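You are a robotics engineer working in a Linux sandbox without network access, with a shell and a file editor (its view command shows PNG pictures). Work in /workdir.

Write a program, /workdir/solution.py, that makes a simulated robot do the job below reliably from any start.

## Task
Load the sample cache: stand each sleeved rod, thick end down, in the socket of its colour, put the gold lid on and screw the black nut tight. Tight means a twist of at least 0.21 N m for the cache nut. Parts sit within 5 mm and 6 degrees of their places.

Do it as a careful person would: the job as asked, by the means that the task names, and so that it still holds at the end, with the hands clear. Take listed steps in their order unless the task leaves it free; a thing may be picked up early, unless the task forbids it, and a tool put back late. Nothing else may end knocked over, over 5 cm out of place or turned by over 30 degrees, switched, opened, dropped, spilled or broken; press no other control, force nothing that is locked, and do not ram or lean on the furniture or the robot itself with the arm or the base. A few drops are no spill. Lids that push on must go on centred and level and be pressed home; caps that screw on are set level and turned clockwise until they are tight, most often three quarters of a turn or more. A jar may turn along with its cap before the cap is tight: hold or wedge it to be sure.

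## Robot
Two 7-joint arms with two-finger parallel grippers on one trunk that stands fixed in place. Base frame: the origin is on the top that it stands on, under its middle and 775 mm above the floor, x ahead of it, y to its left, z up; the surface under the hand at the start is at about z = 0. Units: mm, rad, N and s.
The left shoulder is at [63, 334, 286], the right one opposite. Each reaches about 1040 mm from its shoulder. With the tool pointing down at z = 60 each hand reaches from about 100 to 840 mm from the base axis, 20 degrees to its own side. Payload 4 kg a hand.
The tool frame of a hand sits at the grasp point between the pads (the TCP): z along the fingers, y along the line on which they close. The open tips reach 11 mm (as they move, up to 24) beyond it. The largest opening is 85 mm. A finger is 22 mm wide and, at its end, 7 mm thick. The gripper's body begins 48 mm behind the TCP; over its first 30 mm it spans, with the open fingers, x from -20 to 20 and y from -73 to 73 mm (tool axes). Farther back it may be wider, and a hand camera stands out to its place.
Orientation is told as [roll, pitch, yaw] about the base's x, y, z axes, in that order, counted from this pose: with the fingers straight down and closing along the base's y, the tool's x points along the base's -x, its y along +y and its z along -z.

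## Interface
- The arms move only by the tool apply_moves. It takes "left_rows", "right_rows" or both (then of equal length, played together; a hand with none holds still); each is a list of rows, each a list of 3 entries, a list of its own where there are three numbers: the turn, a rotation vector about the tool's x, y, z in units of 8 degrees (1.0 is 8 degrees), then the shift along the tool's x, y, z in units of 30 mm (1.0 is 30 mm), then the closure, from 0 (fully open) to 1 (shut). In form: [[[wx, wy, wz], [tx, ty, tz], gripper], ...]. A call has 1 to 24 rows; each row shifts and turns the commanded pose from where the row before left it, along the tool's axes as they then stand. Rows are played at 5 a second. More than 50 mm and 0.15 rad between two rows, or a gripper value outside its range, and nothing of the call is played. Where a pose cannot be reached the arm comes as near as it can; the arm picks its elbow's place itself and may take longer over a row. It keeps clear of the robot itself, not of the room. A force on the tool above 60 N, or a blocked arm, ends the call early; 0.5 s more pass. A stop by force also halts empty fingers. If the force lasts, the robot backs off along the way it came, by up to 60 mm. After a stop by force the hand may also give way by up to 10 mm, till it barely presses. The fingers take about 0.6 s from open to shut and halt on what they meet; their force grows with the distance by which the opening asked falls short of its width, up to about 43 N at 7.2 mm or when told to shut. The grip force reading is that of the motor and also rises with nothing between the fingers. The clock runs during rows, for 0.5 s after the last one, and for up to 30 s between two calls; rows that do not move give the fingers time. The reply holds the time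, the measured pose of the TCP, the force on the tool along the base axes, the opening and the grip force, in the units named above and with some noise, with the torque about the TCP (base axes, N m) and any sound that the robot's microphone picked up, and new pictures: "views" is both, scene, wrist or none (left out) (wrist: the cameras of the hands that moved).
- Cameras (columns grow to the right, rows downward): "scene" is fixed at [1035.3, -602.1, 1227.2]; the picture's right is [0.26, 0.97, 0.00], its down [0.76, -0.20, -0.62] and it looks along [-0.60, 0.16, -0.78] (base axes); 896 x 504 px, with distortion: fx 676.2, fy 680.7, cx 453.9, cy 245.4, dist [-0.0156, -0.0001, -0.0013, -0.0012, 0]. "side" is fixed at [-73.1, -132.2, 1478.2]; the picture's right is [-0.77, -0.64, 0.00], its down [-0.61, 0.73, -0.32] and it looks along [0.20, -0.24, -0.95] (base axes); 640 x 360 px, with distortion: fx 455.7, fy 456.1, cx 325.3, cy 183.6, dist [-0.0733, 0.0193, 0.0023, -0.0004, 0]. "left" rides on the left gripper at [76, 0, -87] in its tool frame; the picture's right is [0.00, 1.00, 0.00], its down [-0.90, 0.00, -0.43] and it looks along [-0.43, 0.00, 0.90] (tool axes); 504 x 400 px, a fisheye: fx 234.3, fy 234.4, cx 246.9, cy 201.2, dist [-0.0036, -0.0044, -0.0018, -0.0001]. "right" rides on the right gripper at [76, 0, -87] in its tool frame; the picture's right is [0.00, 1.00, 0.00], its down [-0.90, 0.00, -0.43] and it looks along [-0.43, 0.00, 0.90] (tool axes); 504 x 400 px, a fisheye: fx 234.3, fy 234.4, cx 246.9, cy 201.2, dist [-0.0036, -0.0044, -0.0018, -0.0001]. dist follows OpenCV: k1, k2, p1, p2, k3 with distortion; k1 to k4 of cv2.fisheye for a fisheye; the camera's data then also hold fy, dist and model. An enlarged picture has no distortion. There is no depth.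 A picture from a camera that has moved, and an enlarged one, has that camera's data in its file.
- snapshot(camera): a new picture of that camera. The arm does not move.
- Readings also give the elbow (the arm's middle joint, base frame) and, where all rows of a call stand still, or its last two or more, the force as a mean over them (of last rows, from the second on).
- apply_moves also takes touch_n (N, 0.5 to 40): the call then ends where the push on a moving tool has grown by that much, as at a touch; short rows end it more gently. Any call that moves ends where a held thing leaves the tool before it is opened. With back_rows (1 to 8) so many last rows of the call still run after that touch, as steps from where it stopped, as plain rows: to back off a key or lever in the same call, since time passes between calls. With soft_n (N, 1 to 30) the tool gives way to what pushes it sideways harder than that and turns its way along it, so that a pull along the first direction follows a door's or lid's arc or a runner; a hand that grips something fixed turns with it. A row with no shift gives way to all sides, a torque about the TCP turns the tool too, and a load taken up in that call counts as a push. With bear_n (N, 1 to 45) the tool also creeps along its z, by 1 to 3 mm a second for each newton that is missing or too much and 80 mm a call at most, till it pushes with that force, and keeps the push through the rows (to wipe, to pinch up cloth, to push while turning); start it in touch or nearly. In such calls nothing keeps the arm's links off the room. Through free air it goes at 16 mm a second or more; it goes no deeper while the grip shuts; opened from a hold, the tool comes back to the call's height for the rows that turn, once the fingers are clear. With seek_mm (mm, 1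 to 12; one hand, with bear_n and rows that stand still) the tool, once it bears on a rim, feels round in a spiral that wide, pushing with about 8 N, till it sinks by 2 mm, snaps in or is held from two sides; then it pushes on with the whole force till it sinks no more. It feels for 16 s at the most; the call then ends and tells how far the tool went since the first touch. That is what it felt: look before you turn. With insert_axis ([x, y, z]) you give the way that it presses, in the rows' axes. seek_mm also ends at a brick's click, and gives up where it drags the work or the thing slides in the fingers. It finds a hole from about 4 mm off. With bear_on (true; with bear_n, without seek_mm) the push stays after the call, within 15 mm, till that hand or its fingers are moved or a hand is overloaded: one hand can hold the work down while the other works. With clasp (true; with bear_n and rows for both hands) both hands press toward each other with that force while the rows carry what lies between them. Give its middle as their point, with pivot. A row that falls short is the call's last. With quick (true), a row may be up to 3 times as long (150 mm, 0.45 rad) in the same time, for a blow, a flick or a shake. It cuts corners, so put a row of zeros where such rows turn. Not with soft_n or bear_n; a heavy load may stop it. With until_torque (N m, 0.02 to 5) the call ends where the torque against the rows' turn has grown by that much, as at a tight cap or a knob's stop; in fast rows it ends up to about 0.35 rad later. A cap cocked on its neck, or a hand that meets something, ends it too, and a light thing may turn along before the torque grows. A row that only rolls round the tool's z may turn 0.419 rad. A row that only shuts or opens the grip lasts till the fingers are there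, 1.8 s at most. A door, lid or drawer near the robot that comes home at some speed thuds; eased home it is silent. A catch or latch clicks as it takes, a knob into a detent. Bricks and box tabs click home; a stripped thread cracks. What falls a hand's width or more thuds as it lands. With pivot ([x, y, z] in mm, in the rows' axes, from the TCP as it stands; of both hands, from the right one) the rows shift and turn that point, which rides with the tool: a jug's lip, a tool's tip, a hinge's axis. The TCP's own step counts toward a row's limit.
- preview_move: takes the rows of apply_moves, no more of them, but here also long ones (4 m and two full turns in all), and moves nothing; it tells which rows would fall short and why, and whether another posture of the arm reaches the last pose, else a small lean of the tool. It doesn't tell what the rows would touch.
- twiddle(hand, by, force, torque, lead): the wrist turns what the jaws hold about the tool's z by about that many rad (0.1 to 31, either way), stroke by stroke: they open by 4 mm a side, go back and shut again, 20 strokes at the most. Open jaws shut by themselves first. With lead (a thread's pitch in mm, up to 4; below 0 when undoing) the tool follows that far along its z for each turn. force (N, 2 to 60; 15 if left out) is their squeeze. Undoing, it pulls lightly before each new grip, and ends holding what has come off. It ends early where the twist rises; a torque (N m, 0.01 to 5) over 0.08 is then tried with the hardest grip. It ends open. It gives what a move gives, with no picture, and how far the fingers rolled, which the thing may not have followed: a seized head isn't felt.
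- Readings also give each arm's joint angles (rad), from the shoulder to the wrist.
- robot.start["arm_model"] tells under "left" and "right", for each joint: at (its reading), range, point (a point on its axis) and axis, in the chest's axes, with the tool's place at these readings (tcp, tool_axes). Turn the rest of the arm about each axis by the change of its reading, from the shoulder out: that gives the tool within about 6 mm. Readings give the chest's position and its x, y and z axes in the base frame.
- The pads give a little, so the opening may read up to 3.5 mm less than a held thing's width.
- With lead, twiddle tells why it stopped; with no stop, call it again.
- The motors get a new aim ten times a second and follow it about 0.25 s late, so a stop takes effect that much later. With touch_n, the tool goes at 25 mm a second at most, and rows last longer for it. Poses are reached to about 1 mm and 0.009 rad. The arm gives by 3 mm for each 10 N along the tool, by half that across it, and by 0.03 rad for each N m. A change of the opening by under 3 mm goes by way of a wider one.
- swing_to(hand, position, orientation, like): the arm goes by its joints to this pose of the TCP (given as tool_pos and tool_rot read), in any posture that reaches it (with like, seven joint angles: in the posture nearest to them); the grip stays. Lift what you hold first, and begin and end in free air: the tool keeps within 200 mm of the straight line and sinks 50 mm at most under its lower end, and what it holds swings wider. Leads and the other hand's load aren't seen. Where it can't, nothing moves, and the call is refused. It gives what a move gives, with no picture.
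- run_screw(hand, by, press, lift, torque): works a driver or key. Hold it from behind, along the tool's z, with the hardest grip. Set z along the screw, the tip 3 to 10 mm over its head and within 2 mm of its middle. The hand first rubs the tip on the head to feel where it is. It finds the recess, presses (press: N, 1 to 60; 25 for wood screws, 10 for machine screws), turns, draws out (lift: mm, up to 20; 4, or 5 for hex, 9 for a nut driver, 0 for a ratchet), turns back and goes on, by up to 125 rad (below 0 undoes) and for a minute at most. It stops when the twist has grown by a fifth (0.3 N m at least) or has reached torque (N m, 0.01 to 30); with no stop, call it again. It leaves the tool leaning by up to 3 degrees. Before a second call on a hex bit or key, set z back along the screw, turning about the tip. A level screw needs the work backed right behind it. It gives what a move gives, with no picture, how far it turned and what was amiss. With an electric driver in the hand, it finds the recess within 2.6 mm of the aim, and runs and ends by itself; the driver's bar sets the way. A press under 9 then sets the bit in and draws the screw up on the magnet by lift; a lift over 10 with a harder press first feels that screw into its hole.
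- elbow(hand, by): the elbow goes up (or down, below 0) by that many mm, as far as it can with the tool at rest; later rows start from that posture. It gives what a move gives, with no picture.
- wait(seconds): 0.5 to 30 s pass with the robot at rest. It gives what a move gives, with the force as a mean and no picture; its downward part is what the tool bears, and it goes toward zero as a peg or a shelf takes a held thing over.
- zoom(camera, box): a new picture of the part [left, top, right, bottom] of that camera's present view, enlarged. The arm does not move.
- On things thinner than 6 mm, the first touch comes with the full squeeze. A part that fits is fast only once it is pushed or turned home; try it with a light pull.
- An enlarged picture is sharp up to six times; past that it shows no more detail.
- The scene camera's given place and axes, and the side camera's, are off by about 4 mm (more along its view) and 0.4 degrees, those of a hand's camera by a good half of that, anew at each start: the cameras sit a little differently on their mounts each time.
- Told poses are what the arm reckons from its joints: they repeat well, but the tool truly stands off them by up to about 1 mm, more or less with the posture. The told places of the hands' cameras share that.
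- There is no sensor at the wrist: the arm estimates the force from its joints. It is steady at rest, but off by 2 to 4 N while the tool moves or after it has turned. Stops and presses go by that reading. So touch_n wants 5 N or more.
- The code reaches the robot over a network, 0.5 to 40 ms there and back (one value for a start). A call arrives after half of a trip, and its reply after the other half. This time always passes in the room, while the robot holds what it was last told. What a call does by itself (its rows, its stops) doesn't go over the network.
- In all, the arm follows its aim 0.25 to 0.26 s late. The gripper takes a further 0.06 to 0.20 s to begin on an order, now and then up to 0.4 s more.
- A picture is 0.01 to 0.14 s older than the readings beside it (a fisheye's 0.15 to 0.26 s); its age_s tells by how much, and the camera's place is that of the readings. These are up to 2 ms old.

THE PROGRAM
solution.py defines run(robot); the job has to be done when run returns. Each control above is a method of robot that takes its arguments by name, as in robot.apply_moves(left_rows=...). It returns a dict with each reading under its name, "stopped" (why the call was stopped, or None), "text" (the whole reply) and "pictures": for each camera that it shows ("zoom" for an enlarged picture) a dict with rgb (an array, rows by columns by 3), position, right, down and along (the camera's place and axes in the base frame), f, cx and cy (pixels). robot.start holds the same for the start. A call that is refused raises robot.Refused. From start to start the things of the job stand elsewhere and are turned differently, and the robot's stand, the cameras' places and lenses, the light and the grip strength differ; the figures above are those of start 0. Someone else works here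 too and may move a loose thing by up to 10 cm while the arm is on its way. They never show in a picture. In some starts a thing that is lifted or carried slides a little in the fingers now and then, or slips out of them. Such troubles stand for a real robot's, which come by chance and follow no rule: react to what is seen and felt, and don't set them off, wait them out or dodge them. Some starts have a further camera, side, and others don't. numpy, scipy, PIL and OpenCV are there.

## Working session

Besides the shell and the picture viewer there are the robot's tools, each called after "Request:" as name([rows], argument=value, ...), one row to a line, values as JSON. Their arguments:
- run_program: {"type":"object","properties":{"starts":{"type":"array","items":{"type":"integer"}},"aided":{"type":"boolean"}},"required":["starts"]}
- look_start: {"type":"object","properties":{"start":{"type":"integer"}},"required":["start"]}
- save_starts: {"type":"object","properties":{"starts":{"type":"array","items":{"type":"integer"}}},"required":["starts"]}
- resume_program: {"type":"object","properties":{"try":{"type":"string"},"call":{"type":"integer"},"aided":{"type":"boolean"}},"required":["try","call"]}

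Start 0 reads:
time_s: 0.0
left_tool_pos: [459.6, -6.7, 362.3]
left_tool_rot: [-0.002, -0.002, -0.002]
left_contact_force: [0.0, 0.0, 0.0]
left_torque: [0.0, 0.0, 0.0]
left_grip_width: 85.3
left_grip_force: 0.0
left_joint angles: [0.707, 0.517, 0.017, 0.988, -0.009, 1.634, 2.452]
left_elbow: [222.1, 199.2, 651.2]
right_tool_pos: [358.7, -456.9, 333.5]
right_tool_rot: [0.0, 0.0, 0.0]
right_contact_force: [0.0, 0.0, 0.0]
right_torque: [0.0, 0.0, 0.0]
right_grip_width: 85.3
right_grip_force: 0.0
right_joint angles: [-0.049, 0.031, 0.372, 1.744, -0.012, 1.368, -2.719]
right_elbow: [75.0, -336.9, 705.9]
chest position: [-0.1, 0.1, 286.0]
chest axes: [[1.0, -0.0002, 0.0], [0.0002, 1.0, 0.0], [0.0, 0.0, 1.0]]
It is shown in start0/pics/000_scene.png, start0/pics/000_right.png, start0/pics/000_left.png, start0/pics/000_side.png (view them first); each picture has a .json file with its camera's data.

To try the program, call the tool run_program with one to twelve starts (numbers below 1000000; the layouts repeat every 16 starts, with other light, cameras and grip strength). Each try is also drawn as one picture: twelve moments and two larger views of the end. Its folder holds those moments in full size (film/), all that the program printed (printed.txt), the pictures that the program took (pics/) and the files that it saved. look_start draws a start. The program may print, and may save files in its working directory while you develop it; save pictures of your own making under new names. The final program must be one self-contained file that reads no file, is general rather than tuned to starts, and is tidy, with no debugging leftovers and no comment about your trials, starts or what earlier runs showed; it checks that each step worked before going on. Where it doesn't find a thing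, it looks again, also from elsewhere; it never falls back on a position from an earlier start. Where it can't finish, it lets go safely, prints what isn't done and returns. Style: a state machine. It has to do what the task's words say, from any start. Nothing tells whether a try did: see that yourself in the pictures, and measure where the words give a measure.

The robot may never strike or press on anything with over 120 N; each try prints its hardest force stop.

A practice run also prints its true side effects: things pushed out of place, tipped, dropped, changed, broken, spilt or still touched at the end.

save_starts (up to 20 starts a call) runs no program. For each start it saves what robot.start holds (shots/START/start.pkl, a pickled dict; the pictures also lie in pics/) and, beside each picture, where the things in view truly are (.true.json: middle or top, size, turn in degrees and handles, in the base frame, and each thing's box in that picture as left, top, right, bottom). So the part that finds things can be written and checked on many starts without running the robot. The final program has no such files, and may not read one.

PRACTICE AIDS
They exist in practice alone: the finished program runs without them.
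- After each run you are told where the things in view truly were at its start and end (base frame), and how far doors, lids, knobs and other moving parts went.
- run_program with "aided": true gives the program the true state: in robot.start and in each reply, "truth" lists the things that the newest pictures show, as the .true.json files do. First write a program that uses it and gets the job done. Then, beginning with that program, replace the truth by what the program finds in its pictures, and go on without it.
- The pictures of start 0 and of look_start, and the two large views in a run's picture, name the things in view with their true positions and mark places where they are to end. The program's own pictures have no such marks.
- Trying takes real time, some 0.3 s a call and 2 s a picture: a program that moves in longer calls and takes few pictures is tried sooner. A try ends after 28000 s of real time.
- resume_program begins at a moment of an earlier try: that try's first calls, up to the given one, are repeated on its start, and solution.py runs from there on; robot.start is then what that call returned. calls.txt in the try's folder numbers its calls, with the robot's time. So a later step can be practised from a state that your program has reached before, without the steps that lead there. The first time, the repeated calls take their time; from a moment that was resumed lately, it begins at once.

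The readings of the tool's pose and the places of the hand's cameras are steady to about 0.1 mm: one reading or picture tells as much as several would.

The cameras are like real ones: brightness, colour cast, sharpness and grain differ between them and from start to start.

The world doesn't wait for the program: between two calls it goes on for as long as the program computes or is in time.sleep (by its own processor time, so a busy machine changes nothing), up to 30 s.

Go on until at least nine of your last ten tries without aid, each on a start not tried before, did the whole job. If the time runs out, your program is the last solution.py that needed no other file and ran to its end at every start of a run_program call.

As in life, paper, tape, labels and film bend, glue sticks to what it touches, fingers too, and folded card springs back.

```bash
cd /workdir; ls -laR . | head -50; for f in start0/pics/*.json; do echo $f; cat $f; echo; done; nproc; free -g; python3 -c "import cv2, scipy, numpy; print(cv2.__version__, scipy.__version__, numpy.__version__)"
```

```text
.:
total 16
drwxr-xr-x  4 agent agent 4096 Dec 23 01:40 .
drwxr-xr-x 22 root  root  4096 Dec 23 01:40 ..
drwxr-xr-x  2 agent agent 4096 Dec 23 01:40 pics
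drwxr-xr-x  3 agent agent 4096 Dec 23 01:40 start0

./pics:
total 8
drwxr-xr-x 2 agent agent 4096 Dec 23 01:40 .
drwxr-xr-x 4 agent agent 4096 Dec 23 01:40 ..

./start0:
total 12
drwxr-xr-x 3 agent agent 4096 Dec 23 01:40 .
drwxr-xr-x 4 agent agent 4096 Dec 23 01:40 ..
drwxr-xr-x 2 agent agent 4096 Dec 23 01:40 pics

./start0/pics:
total 1740
drwxr-xr-x 2 agent agent   4096 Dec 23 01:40 .
drwxr-xr-x 3 agent agent   4096 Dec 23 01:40 ..
-rw-r--r-- 1 agent agent    272 Jan  1  1970 000_left.json
-rw-r--r-- 1 agent agent 359710 Jan  1  1970 000_left.png
-rw-r--r-- 1 agent agent    274 Jan  1  1970 000_right.json
-rw-r--r-- 1 agent agent 308897 Jan  1  1970 000_right.png
-rw-r--r-- 1 agent agent    278 Jan  1  1970 000_scene.json
-rw-r--r-- 1 agent agent 731925 Jan  1  1970 000_scene.png
-rw-r--r-- 1 agent agent    275 Jan  1  1970 000_side.json
-rw-r--r-- 1 agent agent 350527 Jan  1  1970 000_side.png
start0/pics/000_left.json
{"position": [384.5, -5.7, 449.8], "right": [0.0016, 1.0, -0.0018], "down": [0.9022, -0.0007, 0.4313], "along": [0.4313, -0.0024, -0.9022], "f": 234.3, "cx": 246.9, "cy": 201.2, "fy": 234.4, "dist": [-0.0036, -0.0044, -0.0018, -0.0001], "model": "fisheye", "age_s": 0.252}
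start0/pics/000_right.json
{"position": [283.7, -457.5, 420.8], "right": [0.0005, 1.0, -0.0002], "down": [0.9026, -0.0002, 0.4305], "along": [0.4305, -0.0003, -0.9026], "f": 234.3, "cx": 246.9, "cy": 201.2, "fy": 234.4, "dist": [-0.0036, -0.0044, -0.0018, -0.0001], "model": "fisheye", "age_s": 0.225}
start0/pics/000_scene.json
{"position": [1035.3, -602.1, 1227.2], "right": [0.2602, 0.9655, 0.0], "down": [0.7554, -0.2036, -0.6228], "along": [-0.6014, 0.1621, -0.7823], "f": 676.2, "cx": 453.9, "cy": 245.4, "fy": 680.7, "dist": [-0.0156, -0.0001, -0.0013, -0.0012, 0], "model": "radial", "age_s": 0.049}
start0/pics/000_side.json
{"position": [-73.1, -132.2, 1478.2], "right": [-0.7667, -0.642, 0.0], "down": [-0.6093, 0.7277, -0.315], "along": [0.2022, -0.2415, -0.9491], "f": 455.7, "cx": 325.3, "cy": 183.6, "fy": 456.1, "dist": [-0.0733, 0.0193, 0.0023, -0.0004, 0], "model": "radial", "age_s": 0.059}
2
               total        used        free      shared  buff/cache   available
Mem:               3           0           3           0           0           3
Swap:              0           0           0
4.12.0 1.16.1 2.3.5
```

View /workdir/start0/pics/000_scene.png

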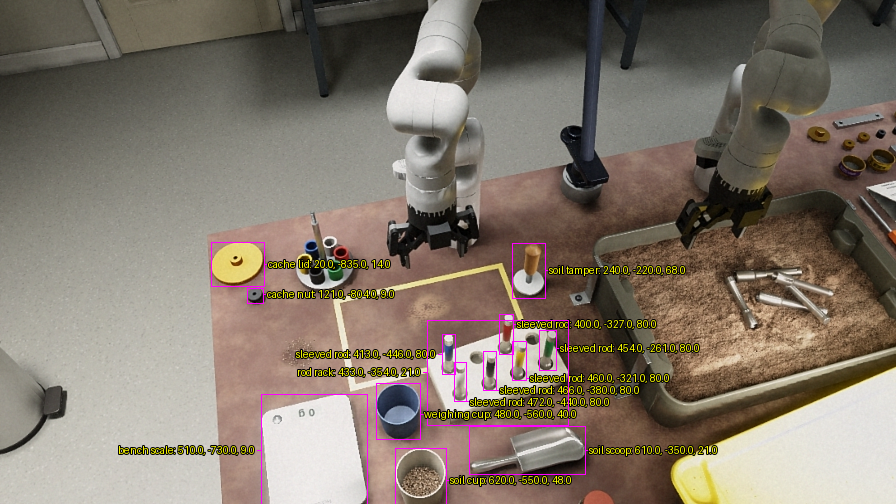

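View /workdir/start0/pics/000_right.png

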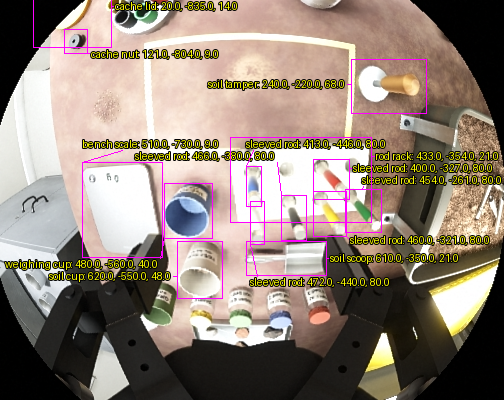

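View /workdir/start0/pics/000_left.png

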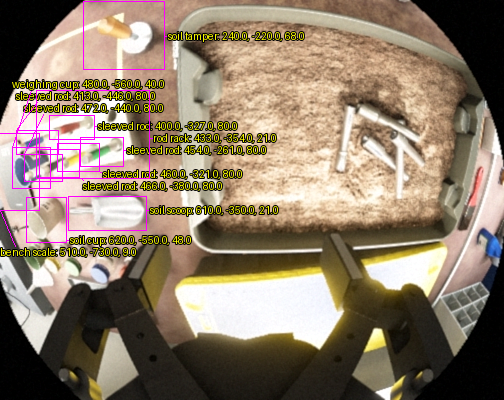

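View /workdir/start0/pics/000_side.png

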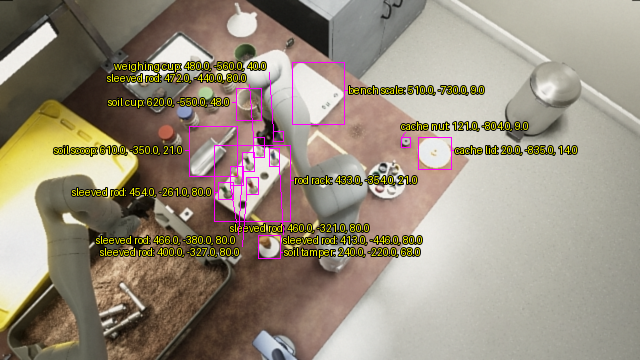

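Request:
save_starts(starts=[0,1,2,3,4,5,6,7,8,9,10,11,12,13,14,15,16,17,18,19])

```text
shots/0: start.pkl, pics/000_scene.true.json, pics/000_right.true.json, pics/000_left.true.json, pics/000_side.true.json
shots/1: start.pkl, pics/000_scene.true.json, pics/000_right.true.json, pics/000_left.true.json, pics/000_side.true.json
shots/2: start.pkl, pics/000_scene.true.json, pics/000_right.true.json, pics/000_left.true.json, pics/000_side.true.json
shots/3: start.pkl, pics/000_scene.true.json, pics/000_right.true.json, pics/000_left.true.json, pics/000_side.true.json
shots/4: start.pkl, pics/000_scene.true.json, pics/000_right.true.json, pics/000_left.true.json, pics/000_side.true.json
shots/5: start.pkl, pics/000_scene.true.json, pics/000_right.true.json, pics/000_left.true.json, pics/000_side.true.json
shots/6: start.pkl, pics/000_scene.true.json, pics/000_right.true.json, pics/000_left.true.json, pics/000_side.true.json
shots/7: start.pkl, pics/000_scene.true.json, pics/000_right.true.json, pics/000_left.true.json, pics/000_side.true.json
shots/8: start.pkl, pics/000_scene.true.json, pics/000_right.true.json, pics/000_left.true.json, pics/000_side.true.json
shots/9: start.pkl, pics/000_scene.true.json, pics/000_right.true.json, pics/000_left.true.json, pics/000_side.true.json
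shots/10: start.pkl, pics/000_scene.true.json, pics/000_right.true.json, pics/000_left.true.json, pics/000_side.true.json
shots/11: start.pkl, pics/000_scene.true.json, pics/000_right.true.json, pics/000_left.true.json, pics/000_side.true.json
shots/12: start.pkl, pics/000_scene.true.json, pics/000_right.true.json, pics/000_left.true.json, pics/000_side.true.json
shots/13: start.pkl, pics/000_scene.true.json, pics/000_right.true.json, pics/000_left.true.json, pics/000_side.true.json
shots/14: start.pkl, pics/000_scene.true.json, pics/000_right.true.json, pics/000_left.true.json, pics/000_side.true.json
shots/15: start.pkl, pics/000_scene.true.json, pics/000_right.true.json, pics/000_left.true.json, pics/000_side.true.json
shots/16: start.pkl, pics/000_scene.true.json, pics/000_right.true.json, pics/000_left.true.json, pics/000_side.true.json
shots/17: start.pkl, pics/000_scene.true.json, pics/000_right.true.json, pics/000_left.true.json, pics/000_side.true.json
shots/18: start.pkl, pics/000_scene.true.json, pics/000_right.true.json, pics/000_left.true.json, pics/000_side.true.json
shots/19: start.pkl, pics/000_scene.true.json, pics/000_right.true.json, pics/000_left.true.json, pics/000_side.true.json
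```

```bash
cd /workdir; ls shots/0 shots/0/pics; cat shots/0/pics/000_scene.true.json; echo; python3 -c "
import pickle
d=pickle.load(open('shots/0/start.pkl','rb'))
for k,v in d.items():
    if k=='pictures':
        for c,p in v.items(): print(c,{a:(b if a!='rgb' else b.shape) for a,b in p.items()})
    else: print(k,repr(v))
"
```

```text
shots/0:
pics
start.pkl

shots/0/pics:
000_left.json
000_left.png
000_left.true.json
000_right.json
000_right.png
000_right.true.json
000_scene.json
000_scene.png
000_scene.true.json
000_side.json
000_side.png
000_side.true.json
{"time_s": 0.0, "things": [{"name": "sleeved rod", "centre": [460.0, -321.0, 80.0], "size": [23.0, 23.0, 144.0], "yaw": 166.0, "tilt": 0, "foot_top_z": [8.0, 152.0], "box": [512, 341, 526, 380]}, {"name": "sleeved rod", "centre": [466.0, -380.0, 80.0], "size": [23.0, 23.0, 144.0], "yaw": -144.0, "tilt": 0, "foot_top_z": [8.0, 152.0], "box": [483, 351, 496, 390]}, {"name": "sleeved rod", "centre": [454.0, -261.0, 80.0], "size": [23.0, 23.0, 144.0], "yaw": 116.0, "tilt": 0, "foot_top_z": [8.0, 152.0], "box": [539, 330, 556, 370]}, {"name": "sleeved rod", "centre": [400.0, -327.0, 80.0], "size": [23.0, 23.0, 144.0], "yaw": -34.0, "tilt": 0, "foot_top_z": [8.0, 152.0], "box": [499, 314, 513, 354]}, {"name": "sleeved rod", "centre": [472.0, -440.0, 80.0], "size": [23.0, 23.0, 144.0], "yaw": -94.0, "tilt": 0, "foot_top_z": [8.0, 152.0], "box": [454, 362, 466, 401]}, {"name": "sleeved rod", "centre": [413.0, -446.0, 80.0], "size": [23.0, 23.0, 144.0], "yaw": 66.0, "tilt": 0, "foot_top_z": [8.0, 152.0], "box": [442, 334, 455, 374]}, {"name": "cache lid", "centre": [20.0, -835.0, 14.0], "size": [114.0, 114.0, 27.0], "yaw": -84.0, "tilt": 0, "foot_top_z": [0.0, 27.0], "box": [211, 242, 264, 286]}, {"name": "cache nut",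 "centre": [121.0, -804.0, 9.0], "size": [32.0, 32.0, 17.0], "yaw": 122.0, "tilt": 0, "foot_top_z": [0.0, 17.0], "box": [247, 288, 263, 303]}, {"name": "rod rack", "centre": [433.0, -354.0, 21.0], "size": [250.0, 130.0, 42.0], "yaw": -84.0, "tilt": 0, "foot_top_z": [0.0, 42.0], "box": [427, 320, 568, 425]}, {"name": "weighing cup", "centre": [480.0, -560.0, 40.0], "size": [80.0, 78.0, 80.0], "yaw": -90.0, "tilt": 0, "foot_top_z": [0.0, 80.0], "box": [376, 383, 420, 439]}, {"name": "soil tamper", "centre": [240.0, -220.0, 68.0], "size": [70.0, 70.0, 135.0], "yaw": -90.0, "tilt": 0, "foot_top_z": [0.0, 135.0], "box": [512, 243, 545, 298]}, {"name": "soil cup", "centre": [620.0, -550.0, 48.0], "size": [84.0, 82.0, 95.0], "yaw": -90.0, "tilt": 0, "foot_top_z": [0.0, 95.0], "box": [395, 448, 446, 507]}, {"name": "soil scoop", "centre": [610.0, -350.0, 21.0], "size": [219.0, 75.0, 41.0], "yaw": -90.0, "tilt": 0, "foot_top_z": [0.0, 41.0], "handles": [[611.0, -416.0, 25.0]], "box": [469, 426, 585, 474]}, {"name": "bench scale", "centre": [510.0, -730.0, 9.0], "size": [170.0, 220.0, 18.0], "yaw": -90.0, "tilt": 0, "foot_top_z": [0.0, 18.0], "box": [261, 394, 367, 507]}]}
stopped None
text 'time_s: 0.0\nleft_tool_pos: [459.6, -6.7, 362.3]\nleft_tool_rot: [-0.002, -0.002, -0.002]\nleft_contact_force: [0.0, 0.0, 0.0]\nleft_torque: [0.0, 0.0, 0.0]\nleft_grip_width: 85.3\nleft_grip_force: 0.0\nleft_joint angles: [0.707, 0.517, 0.017, 0.988, -0.009, 1.634, 2.452]\nleft_elbow: [222.1, 199.2, 651.2]\nright_tool_pos: [358.7, -456.9, 333.5]\nright_tool_rot: [0.0, 0.0, 0.0]\nright_contact_force: [0.0, 0.0, 0.0]\nright_torque: [0.0, 0.0, 0.0]\nright_grip_width: 85.3\nright_grip_force: 0.0\nright_joint angles: [-0.049, 0.031, 0.372, 1.744, -0.012, 1.368, -2.719]\nright_elbow: [75.0, -336.9,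 705.9]\nchest position: [-0.1, 0.1, 286.0]\nchest axes: [[1.0, -0.0002, 0.0], [0.0002, 1.0, 0.0], [0.0, 0.0, 1.0]]'
time_s 0.0
left_tool_pos [459.6, -6.7, 362.3]
left_tool_rot [-0.002, -0.002, -0.002]
left_contact_force [0.0, 0.0, 0.0]
left_torque [0.0, 0.0, 0.0]
left_grip_width 85.3
left_grip_force 0.0
left_joint angles [0.707, 0.517, 0.017, 0.988, -0.009, 1.634, 2.452]
left_elbow [222.1, 199.2, 651.2]
right_tool_pos [358.7, -456.9, 333.5]
right_tool_rot [0.0, 0.0, 0.0]
right_contact_force [0.0, 0.0, 0.0]
right_torque [0.0, 0.0, 0.0]
right_grip_width 85.3
right_grip_force 0.0
right_joint angles [-0.049, 0.031, 0.372, 1.744, -0.012, 1.368, -2.719]
right_elbow [75.0, -336.9, 705.9]
chest position [-0.1, 0.1, 286.0]
chest axes [[1.0, -0.0002, 0.0], [0.0002, 1.0, 0.0], [0.0, 0.0, 1.0]]
scene {'position': array([1035.3, -602.1, 1227.2]), 'right': array([0.2602, 0.9655, 0.    ]), 'down': array([ 0.7554, -0.2036, -0.6228]), 'along': array([-0.6014,  0.1621, -0.7823]), 'f': 676.2, 'cx': 453.9, 'cy': 245.4, 'fy': 680.7, 'dist': array([-0.0156, -0.0001, -0.0013, -0.0012,  0.    ]), 'model': 'radial', 'age_s': 0.049, 'rgb': (504, 896, 3)}
right {'position': array([ 283.7, -457.5,  420.8]), 'right': array([ 5.e-04,  1.e+00, -2.e-04]), 'down': array([ 9.026e-01, -2.000e-04,  4.305e-01]), 'along': array([ 4.305e-01, -3.000e-04, -9.026e-01]), 'f': 234.3, 'cx': 246.9, 'cy': 201.2, 'fy': 234.4, 'dist': array([-0.0036, -0.0044, -0.0018, -0.0001]), 'model': 'fisheye', 'age_s': 0.225, 'rgb': (400, 504, 3)}
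left {'position': array([384.5,  -5.7, 449.8]), 'right': array([ 0.0016,  1.    , -0.0018]), 'down': array([ 9.022e-01, -7.000e-04,  4.313e-01]), 'along': array([ 0.4313, -0.0024, -0.9022]), 'f': 234.3, 'cx': 246.9, 'cy': 201.2, 'fy': 234.4, 'dist': array([-0.0036, -0.0044, -0.0018, -0.0001]), 'model': 'fisheye', 'age_s': 0.252, 'rgb': (400, 504, 3)}
side {'position': array([ -73.1, -132.2, 1478.2]), 'right': array([-0.7667, -0.642 ,  0.    ]), 'down': array([-0.6093,  0.7277, -0.315 ]), 'along': array([ 0.2022, -0.2415, -0.9491]), 'f': 455.7, 'cx': 325.3, 'cy': 183.6, 'fy': 456.1, 'dist': array([-0.0733,  0.0193,  0.0023, -0.0004,  0.    ]), 'model': 'radial', 'age_s': 0.059, 'rgb': (360, 640, 3)}
arm_model {'left': {'at': [0.70599, 0.51732, 0.0171, 0.98838, -0.00873, 1.63415, 2.45149], 'range': [[-3.05433, 3.05433], [-2.19911, 2.19911], [-3.05433, 3.05433], [0.03491, 2.53073], [-3.05433, 3.05433], [-2.04204, 2.04204], [-3.05433, 3.05433]], 'point': [[60.0, 330.0, -128.3], [63.5, 334.1, 0.0], [146.8, 271.4, 182.9], [221.9, 199.0, 365.7], [378.0, 61.5, 379.2], [459.4, -6.1, 386.1], [459.4, -6.4, 218.6]], 'axis': [[0.0, 0.0, -1.0], [0.6488, 0.761, 0.0], [0.3764, -0.3209, 0.8691], [0.6373, 0.7705, 0.0085], [0.7686, -0.6364, 0.0651], [0.6378, 0.7702, -0.0002], [0.0012, -0.0013, -1.0]], 'slides': [False, False, False, False, False, False, False], 'tcp': [459.6, -6.6, 76.6], 'tool_axes': [[-1.0, 0.0015, -0.0012], [0.0015, 1.0, -0.0013], [0.0012, -0.0013, -1.0]]}, 'right': {'at': [-0.04817, 0.03107, 0.37263, 1.74358, -0.01187, 1.36904, -2.71887], 'range': [[-3.05433, 3.05433], [-2.19911, 2.19911], [-3.05433, 3.05433], [0.03491, 2.53073], [-3.05433, 3.05433], [-2.04204, 2.04204], [-3.05433, 3.05433]], 'point': [[60.0, -330.0, -128.3], [59.7, -335.4, 0.0], [66.0, -342.1, 210.3],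 [75.1, -336.5, 420.5], [263.9, -414.5, 378.7], [358.6, -457.0, 357.5], [358.7, -456.8, 190.0]], 'axis': [[0.0, 0.0, 1.0], [0.0482, 0.9988, 0.0], [-0.0311, 0.0015, -0.9995], [0.4083, 0.9128, -0.0113], [-0.8934, 0.4021, 0.2003], [0.4105, 0.9119, 0.0004], [-0.0002, -0.0003, 1.0]], 'slides': [False, False, False, False, False, False, False], 'tcp': [358.8, -456.7, 48.0], 'tool_axes': [[-1.0, 0.0003, -0.0002], [0.0003, 1.0, 0.0003], [0.0002, 0.0003, -1.0]]}}
```

```bash
cd /workdir; cat > summ.py <<'E'
import pickle,json,glob,sys,numpy as np
for s in range(20):
    d=pickle.load(open(f'shots/{s}/start.pkl','rb'))
    th={}
    for f in glob.glob(f'shots/{s}/pics/*.true.json'):
        for t in json.load(open(f))['things']:
            th[(t['name'],tuple(t['centre']))]=t
    print('==',s,list(d['pictures']),'L',d['left_tool_pos'],'R',d['right_tool_pos'],d['right_tool_rot'],'chest',d['chest position'],'scene',d['pictures']['scene']['position'],d['pictures']['scene']['f'],d['pictures']['scene']['rgb'].shape, d['pictures']['right']['f'],d['pictures']['right']['rgb'].shape,d['pictures']['right']['model'])
    print('   q',d['right_joint angles'])
    for k,t in sorted(th.items()):
        if 'cache' in k[0] or 'rack' in k[0]: print('   ',k,t['size'],t['yaw'],t['foot_top_z'])
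    print('    rods',[ (k[1]) for k in th if 'sleeved' in k[0]])
    print('    other',[ (k) for k in th if not('sleeved' in k[0] or 'cache' in k[0] or 'rack' in k[0])])
E
python3 summ.py
python3 -c "
from PIL import Image
for g in range(3):
    W=Image.new('RGB',(896*2,504*3))
    for i in range(6):
        W.paste(Image.open(f'shots/{g*6+i}/pics/000_scene.png'),((i%2)*896,(i//2)*504))
    W.save(f'pics/m{g}.png')
"
```

```text
== 0 ['scene', 'right', 'left', 'side'] L [459.6, -6.7, 362.3] R [358.7, -456.9, 333.5] [0.0, 0.0, 0.0] chest [-0.1, 0.1, 286.0] scene [1035.3 -602.1 1227.2] 676.2 (504, 896, 3) 234.3 (400, 504, 3) fisheye
   q [-0.049, 0.031, 0.372, 1.744, -0.012, 1.368, -2.719]
    ('cache lid', (20.0, -835.0, 14.0)) [114.0, 114.0, 27.0] -84.0 [0.0, 27.0]
    ('cache nut', (121.0, -804.0, 9.0)) [32.0, 32.0, 17.0] 122.0 [0.0, 17.0]
    ('rod rack', (433.0, -354.0, 21.0)) [250.0, 130.0, 42.0] -84.0 [0.0, 42.0]
    rods [(460.0, -321.0, 80.0), (466.0, -380.0, 80.0), (454.0, -261.0, 80.0), (400.0, -327.0, 80.0), (472.0, -440.0, 80.0), (413.0, -446.0, 80.0)]
    other [('weighing cup', (480.0, -560.0, 40.0)), ('soil tamper', (240.0, -220.0, 68.0)), ('soil cup', (620.0, -550.0, 48.0)), ('soil scoop', (610.0, -350.0, 21.0)), ('bench scale', (510.0, -730.0, 9.0))]
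== 1 ['scene', 'right', 'left', 'side'] L [457.8, -40.9, 362.1] R [465.0, -511.5, 357.1] [0.0, 0.0, -0.001] chest [0.0, -0.1, 285.8] scene [ -232.5 -1058.5   807.9] 451.9 (504, 896, 3) 234.3 (400, 504, 3) fisheye
   q [0.148, 0.38, 0.881, 1.342, -0.291, 1.552, -2.44]
    ('cache lid', (34.0, -836.0, 14.0)) [114.0, 114.0, 27.0] 104.0 [0.0, 27.0]
    ('cache nut', (148.0, -756.0, 9.0)) [32.0, 32.0, 17.0] -169.0 [0.0, 17.0]
    ('rod rack', (458.0, -277.0, 21.0)) [250.0, 130.0, 42.0] -107.0 [0.0, 42.0]
    rods [(496.0, -257.0, 80.0), (478.0, -315.0, 80.0), (513.0, -200.0, 80.0), (438.0, -240.0, 80.0), (461.0, -372.0, 80.0), (404.0, -355.0, 80.0)]
    other [('weighing cup', (480.0, -560.0, 40.0)), ('soil cup', (620.0, -550.0, 48.0)), ('jar lid', (750.0, -470.0, 89.0)), ('jar lid', (758.0, -565.0, 89.0)), ('soil scoop', (610.0, -350.0, 21.0)), ('bench scale', (510.0, -730.0, 9.0)), ('jar lid', (758.0, -375.0, 89.0))]
== 2 ['scene', 'right', 'left', 'side'] L [539.5, -64.4, 285.2] R [394.2, -505.6, 346.6] [0.0, 0.0, 0.002] chest [-0.1, 0.0, 285.9] scene [ 585.8 -963.1  920.3] 676.2 (504, 896, 3) 234.3 (400, 504, 3) fisheye
   q [-0.005, 0.166, 0.585, 1.573, -0.093, 1.433, -2.545]
    ('cache lid', (36.0, -797.0, 14.0)) [114.0, 114.0, 27.0] -99.0 [0.0, 27.0]
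    ('cache nut', (144.0, -781.0, 9.0)) [32.0, 32.0, 17.0] -123.0 [0.0, 17.0]
    ('rod rack', (469.0, -329.0, 21.0)) [250.0, 130.0, 42.0] -94.0 [0.0, 42.0]
    rods [(501.0, -301.0, 80.0), (497.0, -361.0, 80.0), (505.0, -241.0, 80.0), (441.0, -297.0, 80.0), (493.0, -420.0, 80.0), (433.0, -417.0, 80.0)]
    other [('weighing cup', (480.0, -560.0, 40.0)), ('jar lid', (750.0, -280.0, 89.0)), ('soil cup', (620.0, -550.0, 48.0)), ('sample jar', (750.0, -280.0, 47.0)), ('soil scoop', (610.0, -350.0, 21.0)), ('soil tamper', (240.0, -220.0, 68.0)), ('bench scale', (510.0, -730.0, 9.0))]
== 3 ['scene', 'right', 'left', 'side'] L [535.2, -92.1, 257.8] R [382.1, -497.4, 308.2] [0.0, 0.0, 0.0] chest [0.1, 0.0, 285.6] scene [  -65.1 -1191.2   742.6] 447.4 (504, 896, 3) 234.3 (400, 504, 3) fisheye
   q [0.016, 0.148, 0.585, 1.716, -0.084, 1.304, -2.557]
    ('cache lid', (-14.0, -835.0, 14.0)) [114.0, 114.0, 27.0] -145.0 [0.0, 27.0]
    ('cache nut', (117.0, -809.0, 9.0)) [32.0, 32.0, 17.0] 169.0 [0.0, 17.0]
    ('rod rack', (406.0, -258.0, 21.0)) [250.0, 130.0, 42.0] -68.0 [0.0, 42.0]
    rods [(423.0, -219.0, 80.0), (445.0, -275.0, 80.0), (400.0, -163.0, 80.0), (367.0, -242.0, 80.0), (468.0, -330.0, 80.0), (412.0, -353.0, 80.0)]
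    other [('weighing cup', (480.0, -560.0, 40.0)), ('jar lid', (750.0, -280.0, 89.0)), ('sample jar', (750.0, -280.0, 47.0)), ('soil scoop', (610.0, -350.0, 21.0)), ('soil cup', (620.0, -550.0, 48.0)), ('soil tamper', (240.0, -220.0, 68.0)), ('jar lid', (758.0, -375.0, 89.0))]
== 4 ['scene', 'right', 'left', 'side'] L [456.7, -55.4, 361.8] R [460.3, -595.0, 255.3] [-0.002, -0.002, 0.0] chest [0.2, 0.0, 285.7] scene [1029.  -604.2 1147.6] 676.2 (504, 896, 3) 234.3 (400, 504, 3) fisheye
   q [-0.335, 0.457, 0.389, 1.459, -0.176, 1.257, -2.398]
    ('cache lid', (39.0, -815.0, 14.0)) [114.0, 114.0, 27.0] 3.0 [0.0, 27.0]
    ('cache nut', (153.0, -840.0, 9.0)) [32.0, 32.0, 17.0] -144.0 [0.0, 17.0]
    rods [(420.0, -236.0, 80.0), (437.0, -293.0, 80.0), (403.0, -178.0, 80.0), (363.0, -253.0, 80.0), (454.0, -351.0, 80.0), (397.0, -368.0, 80.0)]
    other [('weighing cup', (480.0, -560.0, 40.0)), ('soil cup', (620.0, -550.0, 48.0)), ('bench scale', (510.0, -730.0, 9.0)), ('bench scale tare button', (424.0, -785.0, 19.0)), ('jar lid', (758.0, -565.0, 89.0)), ('jar lid', (750.0, -470.0, 89.0)), ('sample jar', (758.0, -565.0, 47.0)), ('gravel cup', (760.0, -680.0, 45.0))]
== 5 ['scene', 'right', 'left', 'side'] L [371.8, -58.6, 325.3] R [434.7, -590.2, 314.2] [0.0, 0.0, 0.0] chest [-0.1, -0.1, 285.9] scene [ 812.9  102.2 1153.6] 676.2 (504, 896, 3) 234.3 (400, 504, 3) fisheye
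   q [-0.34, 0.363, 0.4, 1.407, -0.141, 1.4, -2.402]
    ('cache lid', (33.0, -724.0, 14.0)) [114.0, 114.0, 27.0] -89.0 [0.0, 27.0]
    ('cache nut', (148.0, -682.0, 9.0)) [32.0, 32.0, 17.0] -89.0 [0.0, 17.0]
    ('rod rack', (446.0, -238.0, 21.0)) [250.0, 130.0, 42.0] -94.0 [0.0, 42.0]
    rods [(478.0, -210.0, 80.0), (474.0, -270.0, 80.0), (483.0, -151.0, 80.0), (418.0, -206.0, 80.0), (470.0, -330.0, 80.0), (410.0, -326.0, 80.0)]
    other [('soil tamper', (240.0, -120.0, 68.0)), ('bench scale tare button', (424.0, -685.0, 19.0)), ('weighing cup', (480.0, -460.0, 40.0)), ('bench scale', (510.0, -630.0, 9.0)), ('soil cup', (620.0, -450.0, 48.0)), ('jar lid', (758.0, -465.0, 89.0)), ('gravel cup', (760.0, -580.0, 45.0))]
== 6 ['scene', 'right', 'left', 'side'] L [368.9, -70.4, 341.7] R [351.5, -519.1, 346.7] [0.003, -0.002, 0.0] chest [-0.1, 0.0, 285.6] scene [  -19.7 -1029.1   899.3] 417.8 (504, 896, 3) 234.3 (400, 504, 3) fisheye
   q [-0.25, 0.082, 0.367, 1.649, -0.033, 1.415, -2.52]
    ('cache lid', (-11.0, -822.0, 14.0)) [114.0, 114.0, 27.0] 154.0 [0.0, 27.0]
    ('cache nut', (102.0, -805.0, 9.0)) [32.0, 32.0, 17.0] 170.0 [0.0, 17.0]
    ('rod rack', (449.0, -358.0, 21.0)) [250.0, 130.0, 42.0] -67.0 [0.0, 42.0]
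    ('sample cache', (85.0, -645.0, 98.0)) [128.0, 128.0, 195.0] -90.0 [0.0, 195.0]
    rods [(465.0, -319.0, 80.0), (488.0, -374.0, 80.0), (441.0, -264.0, 80.0), (409.0, -342.0, 80.0), (511.0, -429.0, 80.0), (456.0, -453.0, 80.0)]
    other [('weighing cup', (480.0, -560.0, 40.0)), ('soil tamper', (240.0, -220.0, 68.0)), ('soil cup', (620.0, -550.0, 48.0)), ('bench scale', (510.0, -730.0, 9.0)), ('bench scale tare button', (424.0, -785.0, 19.0))]
== 7 ['scene', 'right', 'left', 'side'] L [459.6, -11.1, 362.2] R [473.1, -512.7, 263.6] [0.0, 0.0, 0.0] chest [0.1, -0.2, 285.6] scene [   80.5 -1192.1   832.4] 449.9 (504, 896, 3) 234.3 (400, 504, 3) fisheye
   q [0.019, 0.415, 0.646, 1.548, -0.258, 1.265, -2.478]
    ('cache lid', (25.0, -807.0, 14.0)) [114.0, 114.0, 27.0] 47.0 [0.0, 27.0]
    ('cache nut', (151.0, -791.0, 9.0)) [32.0, 32.0, 17.0] 112.0 [0.0, 17.0]
    ('rod rack', (439.0, -296.0, 21.0)) [250.0, 130.0, 42.0] -78.0 [0.0, 42.0]
    rods [(462.0, -260.0, 80.0), (475.0, -319.0, 80.0), (450.0, -201.0, 80.0), (404.0, -272.0, 80.0), (487.0, -378.0, 80.0), (428.0, -390.0, 80.0)]
    other [('weighing cup', (480.0, -560.0, 40.0)), ('soil cup', (620.0, -550.0, 48.0)), ('jar lid', (750.0, -470.0, 89.0)), ('soil scoop', (610.0, -350.0, 21.0)), ('bench scale', (510.0, -730.0, 9.0)), ('jar lid', (758.0, -565.0, 89.0)), ('sample jar', (750.0, -470.0, 47.0))]
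== 8 ['scene', 'right', 'left', 'side'] L [457.9, -44.7, 362.3] R [454.3, -508.1, 303.1] [0.0, 0.0, 0.002] chest [-0.2, -0.0, 286.0] scene [ 763.5 -127.5  845.2] 542.8 (504, 896, 3) 234.3 (400, 504, 3) fisheye
   q [0.073, 0.347, 0.71, 1.52, -0.229, 1.36, -2.485]
    ('cache lid', (33.0, -708.0, 14.0)) [114.0, 114.0, 27.0] -76.0 [0.0, 27.0]
    ('cache nut', (140.0, -735.0, 9.0)) [32.0, 32.0, 17.0] -40.0 [0.0, 17.0]
    ('rod rack', (459.0, -205.0, 21.0)) [250.0, 130.0, 42.0] -95.0 [0.0, 42.0]
    rods [(492.0, -178.0, 80.0), (487.0, -238.0, 80.0), (497.0, -118.0, 80.0), (432.0, -173.0, 80.0), (482.0, -297.0, 80.0), (422.0, -292.0, 80.0)]
    other [('weighing cup', (480.0, -460.0, 40.0)), ('soil cup', (620.0, -450.0, 48.0)), ('bench scale', (510.0, -630.0, 9.0)), ('bench scale tare button', (424.0, -685.0, 19.0)), ('jar lid', (758.0, -465.0, 89.0)), ('soil tamper', (240.0, -120.0, 68.0)), ('jar lid', (750.0, -370.0, 89.0))]
== 9 ['scene', 'right', 'left', 'side'] L [453.3, -80.1, 361.6] R [422.6, -655.0, 285.4] [-0.004, 0.0, 0.002] chest [-0.0, 0.1, 285.7] scene [   79.  -1010.6   941.3] 412.6 (504, 896, 3) 234.3 (400, 504, 3) fisheye
   q [-0.457, 0.456, 0.438, 1.37, -0.19, 1.356, -2.244]
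    ('cache lid', (-13.0, -829.0, 14.0)) [114.0, 114.0, 27.0] 78.0 [0.0, 27.0]
    ('cache nut', (115.0, -786.0, 9.0)) [32.0, 32.0, 17.0] 37.0 [0.0, 17.0]
    ('rod rack', (431.0, -282.0, 21.0)) [250.0, 130.0, 42.0] -83.0 [0.0, 42.0]
    rods [(457.0, -249.0, 80.0), (464.0, -308.0, 80.0), (450.0, -189.0, 80.0), (398.0, -256.0, 80.0), (471.0, -368.0, 80.0), (411.0, -375.0, 80.0)]
    other [('weighing cup', (480.0, -560.0, 40.0)), ('bench scale tare button', (424.0, -785.0, 19.0)), ('bench scale', (510.0, -730.0, 9.0)), ('soil cup', (620.0, -550.0, 48.0)), ('jar lid', (758.0, -565.0, 89.0)), ('soil tamper', (240.0, -220.0, 68.0)), ('gravel cup', (760.0, -680.0, 45.0))]
== 10 ['scene', 'right', 'left', 'side'] L [454.2, -74.7, 354.2] R [373.1, -559.6, 362.1] [0.0, 0.0, 0.0] chest [0.1, 0.1, 285.8] scene [-374.8 -927.3  729.3] 500.4 (504, 896, 3) 234.3 (400, 504, 3) fisheye
   q [-0.34, 0.18, 0.367, 1.491, -0.065, 1.484, -2.435]
    ('cache lid', (29.0, -809.0, 14.0)) [114.0, 114.0, 27.0] 175.0 [0.0, 27.0]
    ('cache nut', (151.0, -803.0, 9.0)) [32.0, 32.0, 17.0] 59.0 [0.0, 17.0]
    ('rod rack', (461.0, -285.0, 21.0)) [250.0, 130.0, 42.0] -78.0 [0.0, 42.0]
    rods [(484.0, -250.0, 80.0), (496.0, -308.0, 80.0), (472.0, -191.0, 80.0), (425.0, -262.0, 80.0), (508.0, -367.0, 80.0), (449.0, -379.0, 80.0)]
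    other [('weighing cup', (480.0, -560.0, 40.0)), ('soil tamper', (240.0, -220.0, 68.0)), ('soil cup', (620.0, -550.0, 48.0)), ('bench scale', (510.0, -730.0, 9.0)), ('bench scale tare button', (424.0, -785.0, 19.0)), ('jar lid', (750.0, -280.0, 89.0))]
== 11 ['scene', 'right', 'left', 'side'] L [456.4, -48.0, 362.0] R [422.8, -622.1, 280.3] [0.0, 0.0, 0.0] chest [0.0, 0.2, 285.6] scene [  -21.5 -1223.    822.7] 451.4 (504, 896, 3) 234.3 (400, 504, 3) fisheye
   q [-0.511, 0.398, 0.251, 1.45, -0.099, 1.306, -2.37]
    ('cache lid', (-13.0, -847.0, 14.0)) [114.0, 114.0, 27.0] 9.0 [0.0, 27.0]
    ('cache nut', (146.0, -817.0, 9.0)) [32.0, 32.0, 17.0] -50.0 [0.0, 17.0]
    ('rod rack', (444.0, -364.0, 21.0)) [250.0, 130.0, 42.0] -83.0 [0.0, 42.0]
    rods [(470.0, -330.0, 80.0), (478.0, -390.0, 80.0), (463.0, -271.0, 80.0), (411.0, -338.0, 80.0), (485.0, -449.0, 80.0), (426.0, -457.0, 80.0)]
    other [('weighing cup', (480.0, -560.0, 40.0)), ('bench scale', (510.0, -730.0, 9.0)), ('bench scale tare button', (424.0, -785.0, 19.0)), ('soil cup', (620.0, -550.0, 48.0)), ('jar lid', (758.0, -565.0, 89.0)), ('jar lid', (750.0, -470.0, 89.0)), ('soil tamper', (240.0, -220.0, 68.0))]
== 12 ['scene', 'right', 'left', 'side'] L [456.8, -50.1, 362.3] R [426.5, -620.4, 277.0] [0.0, -0.002, 0.002] chest [0.2, 0.0, 285.8] scene [-372.  -988.7  766.2] 522.9 (504, 896, 3) 234.3 (400, 504, 3) fisheye
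   q [-0.504, 0.403, 0.251, 1.454, -0.103, 1.295, -2.375]
    ('cache lid', (2.0, -797.0, 14.0)) [114.0, 114.0, 27.0] -8.0 [0.0, 27.0]
    ('cache nut', (148.0, -792.0, 9.0)) [32.0, 32.0, 17.0] -44.0 [0.0, 17.0]
    ('rod rack', (459.0, -351.0, 21.0)) [250.0, 130.0, 42.0] -104.0 [0.0, 42.0]
    rods [(495.0, -329.0, 80.0), (481.0, -387.0, 80.0), (510.0, -271.0, 80.0), (437.0, -315.0, 80.0), (467.0, -446.0, 80.0), (408.0, -431.0, 80.0)]
    other [('weighing cup', (480.0, -560.0, 40.0)), ('bench scale', (510.0, -730.0, 9.0)), ('bench scale tare button', (424.0, -785.0, 19.0)), ('soil cup', (620.0, -550.0, 48.0)), ('jar lid', (758.0, -565.0, 89.0)), ('jar lid', (750.0, -470.0, 89.0)), ('sample jar', (758.0, -565.0, 47.0))]
== 13 ['scene', 'right', 'left', 'side'] L [459.4, -19.3, 362.5] R [428.0, -619.0, 296.1] [0.0, 0.0, 0.0] chest [-0.0, -0.2, 286.1] scene [   44.6 -1166.6   841.1] 449.3 (504, 896, 3) 234.3 (400, 504, 3) fisheye
   q [-0.485, 0.396, 0.278, 1.405, -0.108, 1.356, -2.375]
    ('cache lid', (19.0, -800.0, 14.0)) [114.0, 114.0, 27.0] -109.0 [0.0, 27.0]
    ('cache nut', (159.0, -801.0, 9.0)) [32.0, 32.0, 17.0] 157.0 [0.0, 17.0]
    ('rod rack', (432.0, -330.0, 21.0)) [250.0, 130.0, 42.0] -68.0 [0.0, 42.0]
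    rods [(448.0, -291.0, 80.0), (471.0, -346.0, 80.0), (426.0, -235.0, 80.0), (392.0, -313.0, 80.0), (493.0, -402.0, 80.0), (437.0, -425.0, 80.0)]
    other [('weighing cup', (480.0, -560.0, 40.0)), ('bench scale', (510.0, -730.0, 9.0)), ('bench scale tare button', (424.0, -785.0, 19.0)), ('soil cup', (620.0, -550.0, 48.0)), ('jar lid', (758.0, -565.0, 89.0)), ('jar lid', (750.0, -470.0, 89.0)), ('sample jar', (758.0, -565.0, 47.0))]
== 14 ['scene', 'right', 'left', 'side'] L [452.1, -82.6, 334.6] R [456.4, -587.9, 283.0] [0.0, -0.002, 0.0] chest [-0.0, -0.1, 285.9] scene [  131.1 -1279.3   734.9] 490.6 (504, 896, 3) 234.3 (400, 504, 3) fisheye
   q [-0.295, 0.424, 0.438, 1.424, -0.182, 1.33, -2.402]
    ('cache lid', (10.0, -835.0, 14.0)) [114.0, 114.0, 27.0] -49.0 [0.0, 27.0]
    ('cache nut', (158.0, -773.0, 9.0)) [32.0, 32.0, 17.0] 39.0 [0.0, 17.0]
    ('rod rack', (466.0, -362.0, 21.0)) [250.0, 130.0, 42.0] -99.0 [0.0, 42.0]
    rods [(500.0, -337.0, 80.0), (491.0, -396.0, 80.0), (510.0, -278.0, 80.0), (441.0, -327.0, 80.0), (482.0, -455.0, 80.0), (422.0, -446.0, 80.0)]
    other [('weighing cup', (480.0, -560.0, 40.0)), ('soil cup', (620.0, -550.0, 48.0)), ('bench scale', (510.0, -730.0, 9.0)), ('bench scale tare button', (424.0, -785.0, 19.0)), ('jar lid', (758.0, -565.0, 89.0)), ('jar lid', (750.0, -470.0, 89.0)), ('soil tamper', (240.0, -220.0, 68.0))]
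== 15 ['scene', 'right', 'left', 'side'] L [372.5, -47.1, 351.2] R [414.5, -567.6, 325.1] [0.0, 0.0, 0.0] chest [-0.1, 0.1, 286.0] scene [503.3  70.1 927.9] 483.8 (504, 896, 3) 234.3 (400, 504, 3) fisheye
   q [-0.248, 0.293, 0.475, 1.478, -0.134, 1.403, -2.414]
    ('cache lid', (3.0, -835.0, 14.0)) [114.0, 114.0, 27.0] 159.0 [0.0, 27.0]
    ('cache nut', (144.0, -783.0, 9.0)) [32.0, 32.0, 17.0] 55.0 [0.0, 17.0]
    ('rod rack', (419.0, -260.0, 21.0)) [250.0, 130.0, 42.0] -72.0 [0.0, 42.0]
    rods [(438.0, -222.0, 80.0), (457.0, -279.0, 80.0), (419.0, -165.0, 80.0), (381.0, -241.0, 80.0), (476.0, -336.0, 80.0), (419.0, -355.0, 80.0)]
    other [('weighing cup', (480.0, -560.0, 40.0)), ('soil cup', (620.0, -550.0, 48.0)), ('bench scale', (510.0, -730.0, 9.0)), ('soil tamper', (240.0, -220.0, 68.0)), ('bench scale tare button', (424.0, -785.0, 19.0)), ('jar lid', (758.0, -565.0, 89.0)), ('jar lid', (750.0, -470.0, 89.0))]
== 16 ['scene', 'right', 'left', 'side'] L [459.7, -11.3, 362.4] R [458.6, -476.6, 342.6] [0.0, 0.0, 0.0] chest [-0.1, 0.0, 285.8] scene [ 966.9 -642.1  779.5] 654.4 (504, 896, 3) 234.3 (400, 504, 3) fisheye
   q [0.3, 0.349, 0.949, 1.447, -0.283, 1.489, -2.498]
    ('cache lid', (20.0, -835.0, 14.0)) [114.0, 114.0, 27.0] -84.0 [0.0, 27.0]
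    ('cache nut', (122.0, -803.0, 9.0)) [32.0, 32.0, 17.0] 122.0 [0.0, 17.0]
    ('rod rack', (433.0, -354.0, 21.0)) [250.0, 130.0, 42.0] -84.0 [0.0, 42.0]
    rods [(460.0, -321.0, 80.0), (466.0, -380.0, 80.0), (454.0, -261.0, 80.0), (400.0, -327.0, 80.0), (472.0, -440.0, 80.0), (413.0, -446.0, 80.0)]
    other [('weighing cup', (480.0, -560.0, 40.0)), ('soil cup', (620.0, -550.0, 48.0)), ('jar lid', (750.0, -470.0, 89.0)), ('soil scoop', (610.0, -350.0, 21.0)), ('jar lid', (758.0, -565.0, 89.0)), ('jar lid', (758.0, -375.0, 89.0)), ('bench scale', (510.0, -730.0, 9.0))]
== 17 ['scene', 'right', 'left', 'side'] L [457.0, -50.3, 362.4] R [426.8, -595.8, 345.0] [0.0, 0.0, 0.0] chest [0.1, -0.1, 285.9] scene [ -85.9 -939.3  966.4] 413.9 (504, 896, 3) 234.3 (400, 504, 3) fisheye
   q [-0.281, 0.356, 0.525, 1.335, -0.176, 1.496, -2.349]
    ('cache lid', (34.0, -836.0, 14.0)) [114.0, 114.0, 27.0] 104.0 [0.0, 27.0]
    ('cache nut', (148.0, -756.0, 9.0)) [32.0, 32.0, 17.0] -169.0 [0.0, 17.0]
    ('rod rack', (458.0, -277.0, 21.0)) [250.0, 130.0, 42.0] -107.0 [0.0, 42.0]
    rods [(496.0, -257.0, 80.0), (478.0, -315.0, 80.0), (513.0, -200.0, 80.0), (438.0, -240.0, 80.0), (461.0, -372.0, 80.0), (404.0, -355.0, 80.0)]
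    other [('weighing cup', (480.0, -560.0, 40.0)), ('soil cup', (620.0, -550.0, 48.0)), ('bench scale', (510.0, -730.0, 9.0)), ('bench scale tare button', (424.0, -785.0, 19.0)), ('soil tamper', (240.0, -220.0, 68.0)), ('jar lid', (758.0, -565.0, 89.0)), ('jar lid', (750.0, -470.0, 89.0))]
== 18 ['scene', 'right', 'left', 'side'] L [458.4, -38.6, 361.9] R [454.7, -487.2, 307.2] [0.0, 0.0, 0.0] chest [-0.0, 0.1, 285.9] scene [ -212.  -1186.9   655.6] 505.7 (504, 896, 3) 234.3 (400, 504, 3) fisheye
   q [0.197, 0.342, 0.815, 1.539, -0.251, 1.37, -2.501]
    ('cache lid', (36.0, -797.0, 14.0)) [114.0, 114.0, 27.0] -99.0 [0.0, 27.0]
    ('cache nut', (144.0, -781.0, 9.0)) [32.0, 32.0, 17.0] -123.0 [0.0, 17.0]
    ('rod rack', (469.0, -329.0, 21.0)) [250.0, 130.0, 42.0] -94.0 [0.0, 42.0]
    rods [(501.0, -301.0, 80.0), (497.0, -360.0, 80.0), (505.0, -241.0, 80.0), (441.0, -297.0, 80.0), (493.0, -420.0, 80.0), (433.0, -417.0, 80.0)]
    other [('weighing cup', (480.0, -560.0, 40.0)), ('soil cup', (620.0, -550.0, 48.0)), ('soil scoop', (610.0, -350.0, 21.0)), ('jar lid', (750.0, -470.0, 89.0)), ('jar lid', (758.0, -565.0, 89.0)), ('bench scale', (510.0, -730.0, 9.0)), ('jar lid', (758.0, -375.0, 89.0))]
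== 19 ['scene', 'right', 'left', 'side'] L [459.3, -21.2, 362.0] R [430.8, -470.3, 287.6] [0.0, -0.002, 0.002] chest [0.0, 0.0, 285.9] scene [ 948.1 -536.6  781.7] 657.5 (504, 896, 3) 234.3 (400, 504, 3) fisheye
   q [0.223, 0.272, 0.766, 1.674, -0.197, 1.274, -2.559]
    ('cache lid', (-15.0, -835.0, 14.0)) [114.0, 114.0, 27.0] -145.0 [0.0, 27.0]
    ('cache nut', (117.0, -809.0, 9.0)) [32.0, 32.0, 17.0] 169.0 [0.0, 17.0]
    ('rod rack', (406.0, -258.0, 21.0)) [250.0, 130.0, 42.0] -68.0 [0.0, 42.0]
    rods [(423.0, -219.0, 80.0), (445.0, -275.0, 80.0), (400.0, -164.0, 80.0), (367.0, -242.0, 80.0), (468.0, -330.0, 80.0), (412.0, -353.0, 80.0)]
    other [('weighing cup', (480.0, -560.0, 40.0)), ('soil cup', (620.0, -550.0, 48.0)), ('soil scoop', (610.0, -350.0, 21.0)), ('jar lid', (750.0, -470.0, 89.0)), ('bench scale', (510.0, -730.0, 9.0)), ('jar lid', (758.0, -565.0, 89.0)), ('jar lid', (758.0, -375.0, 89.0))]
```

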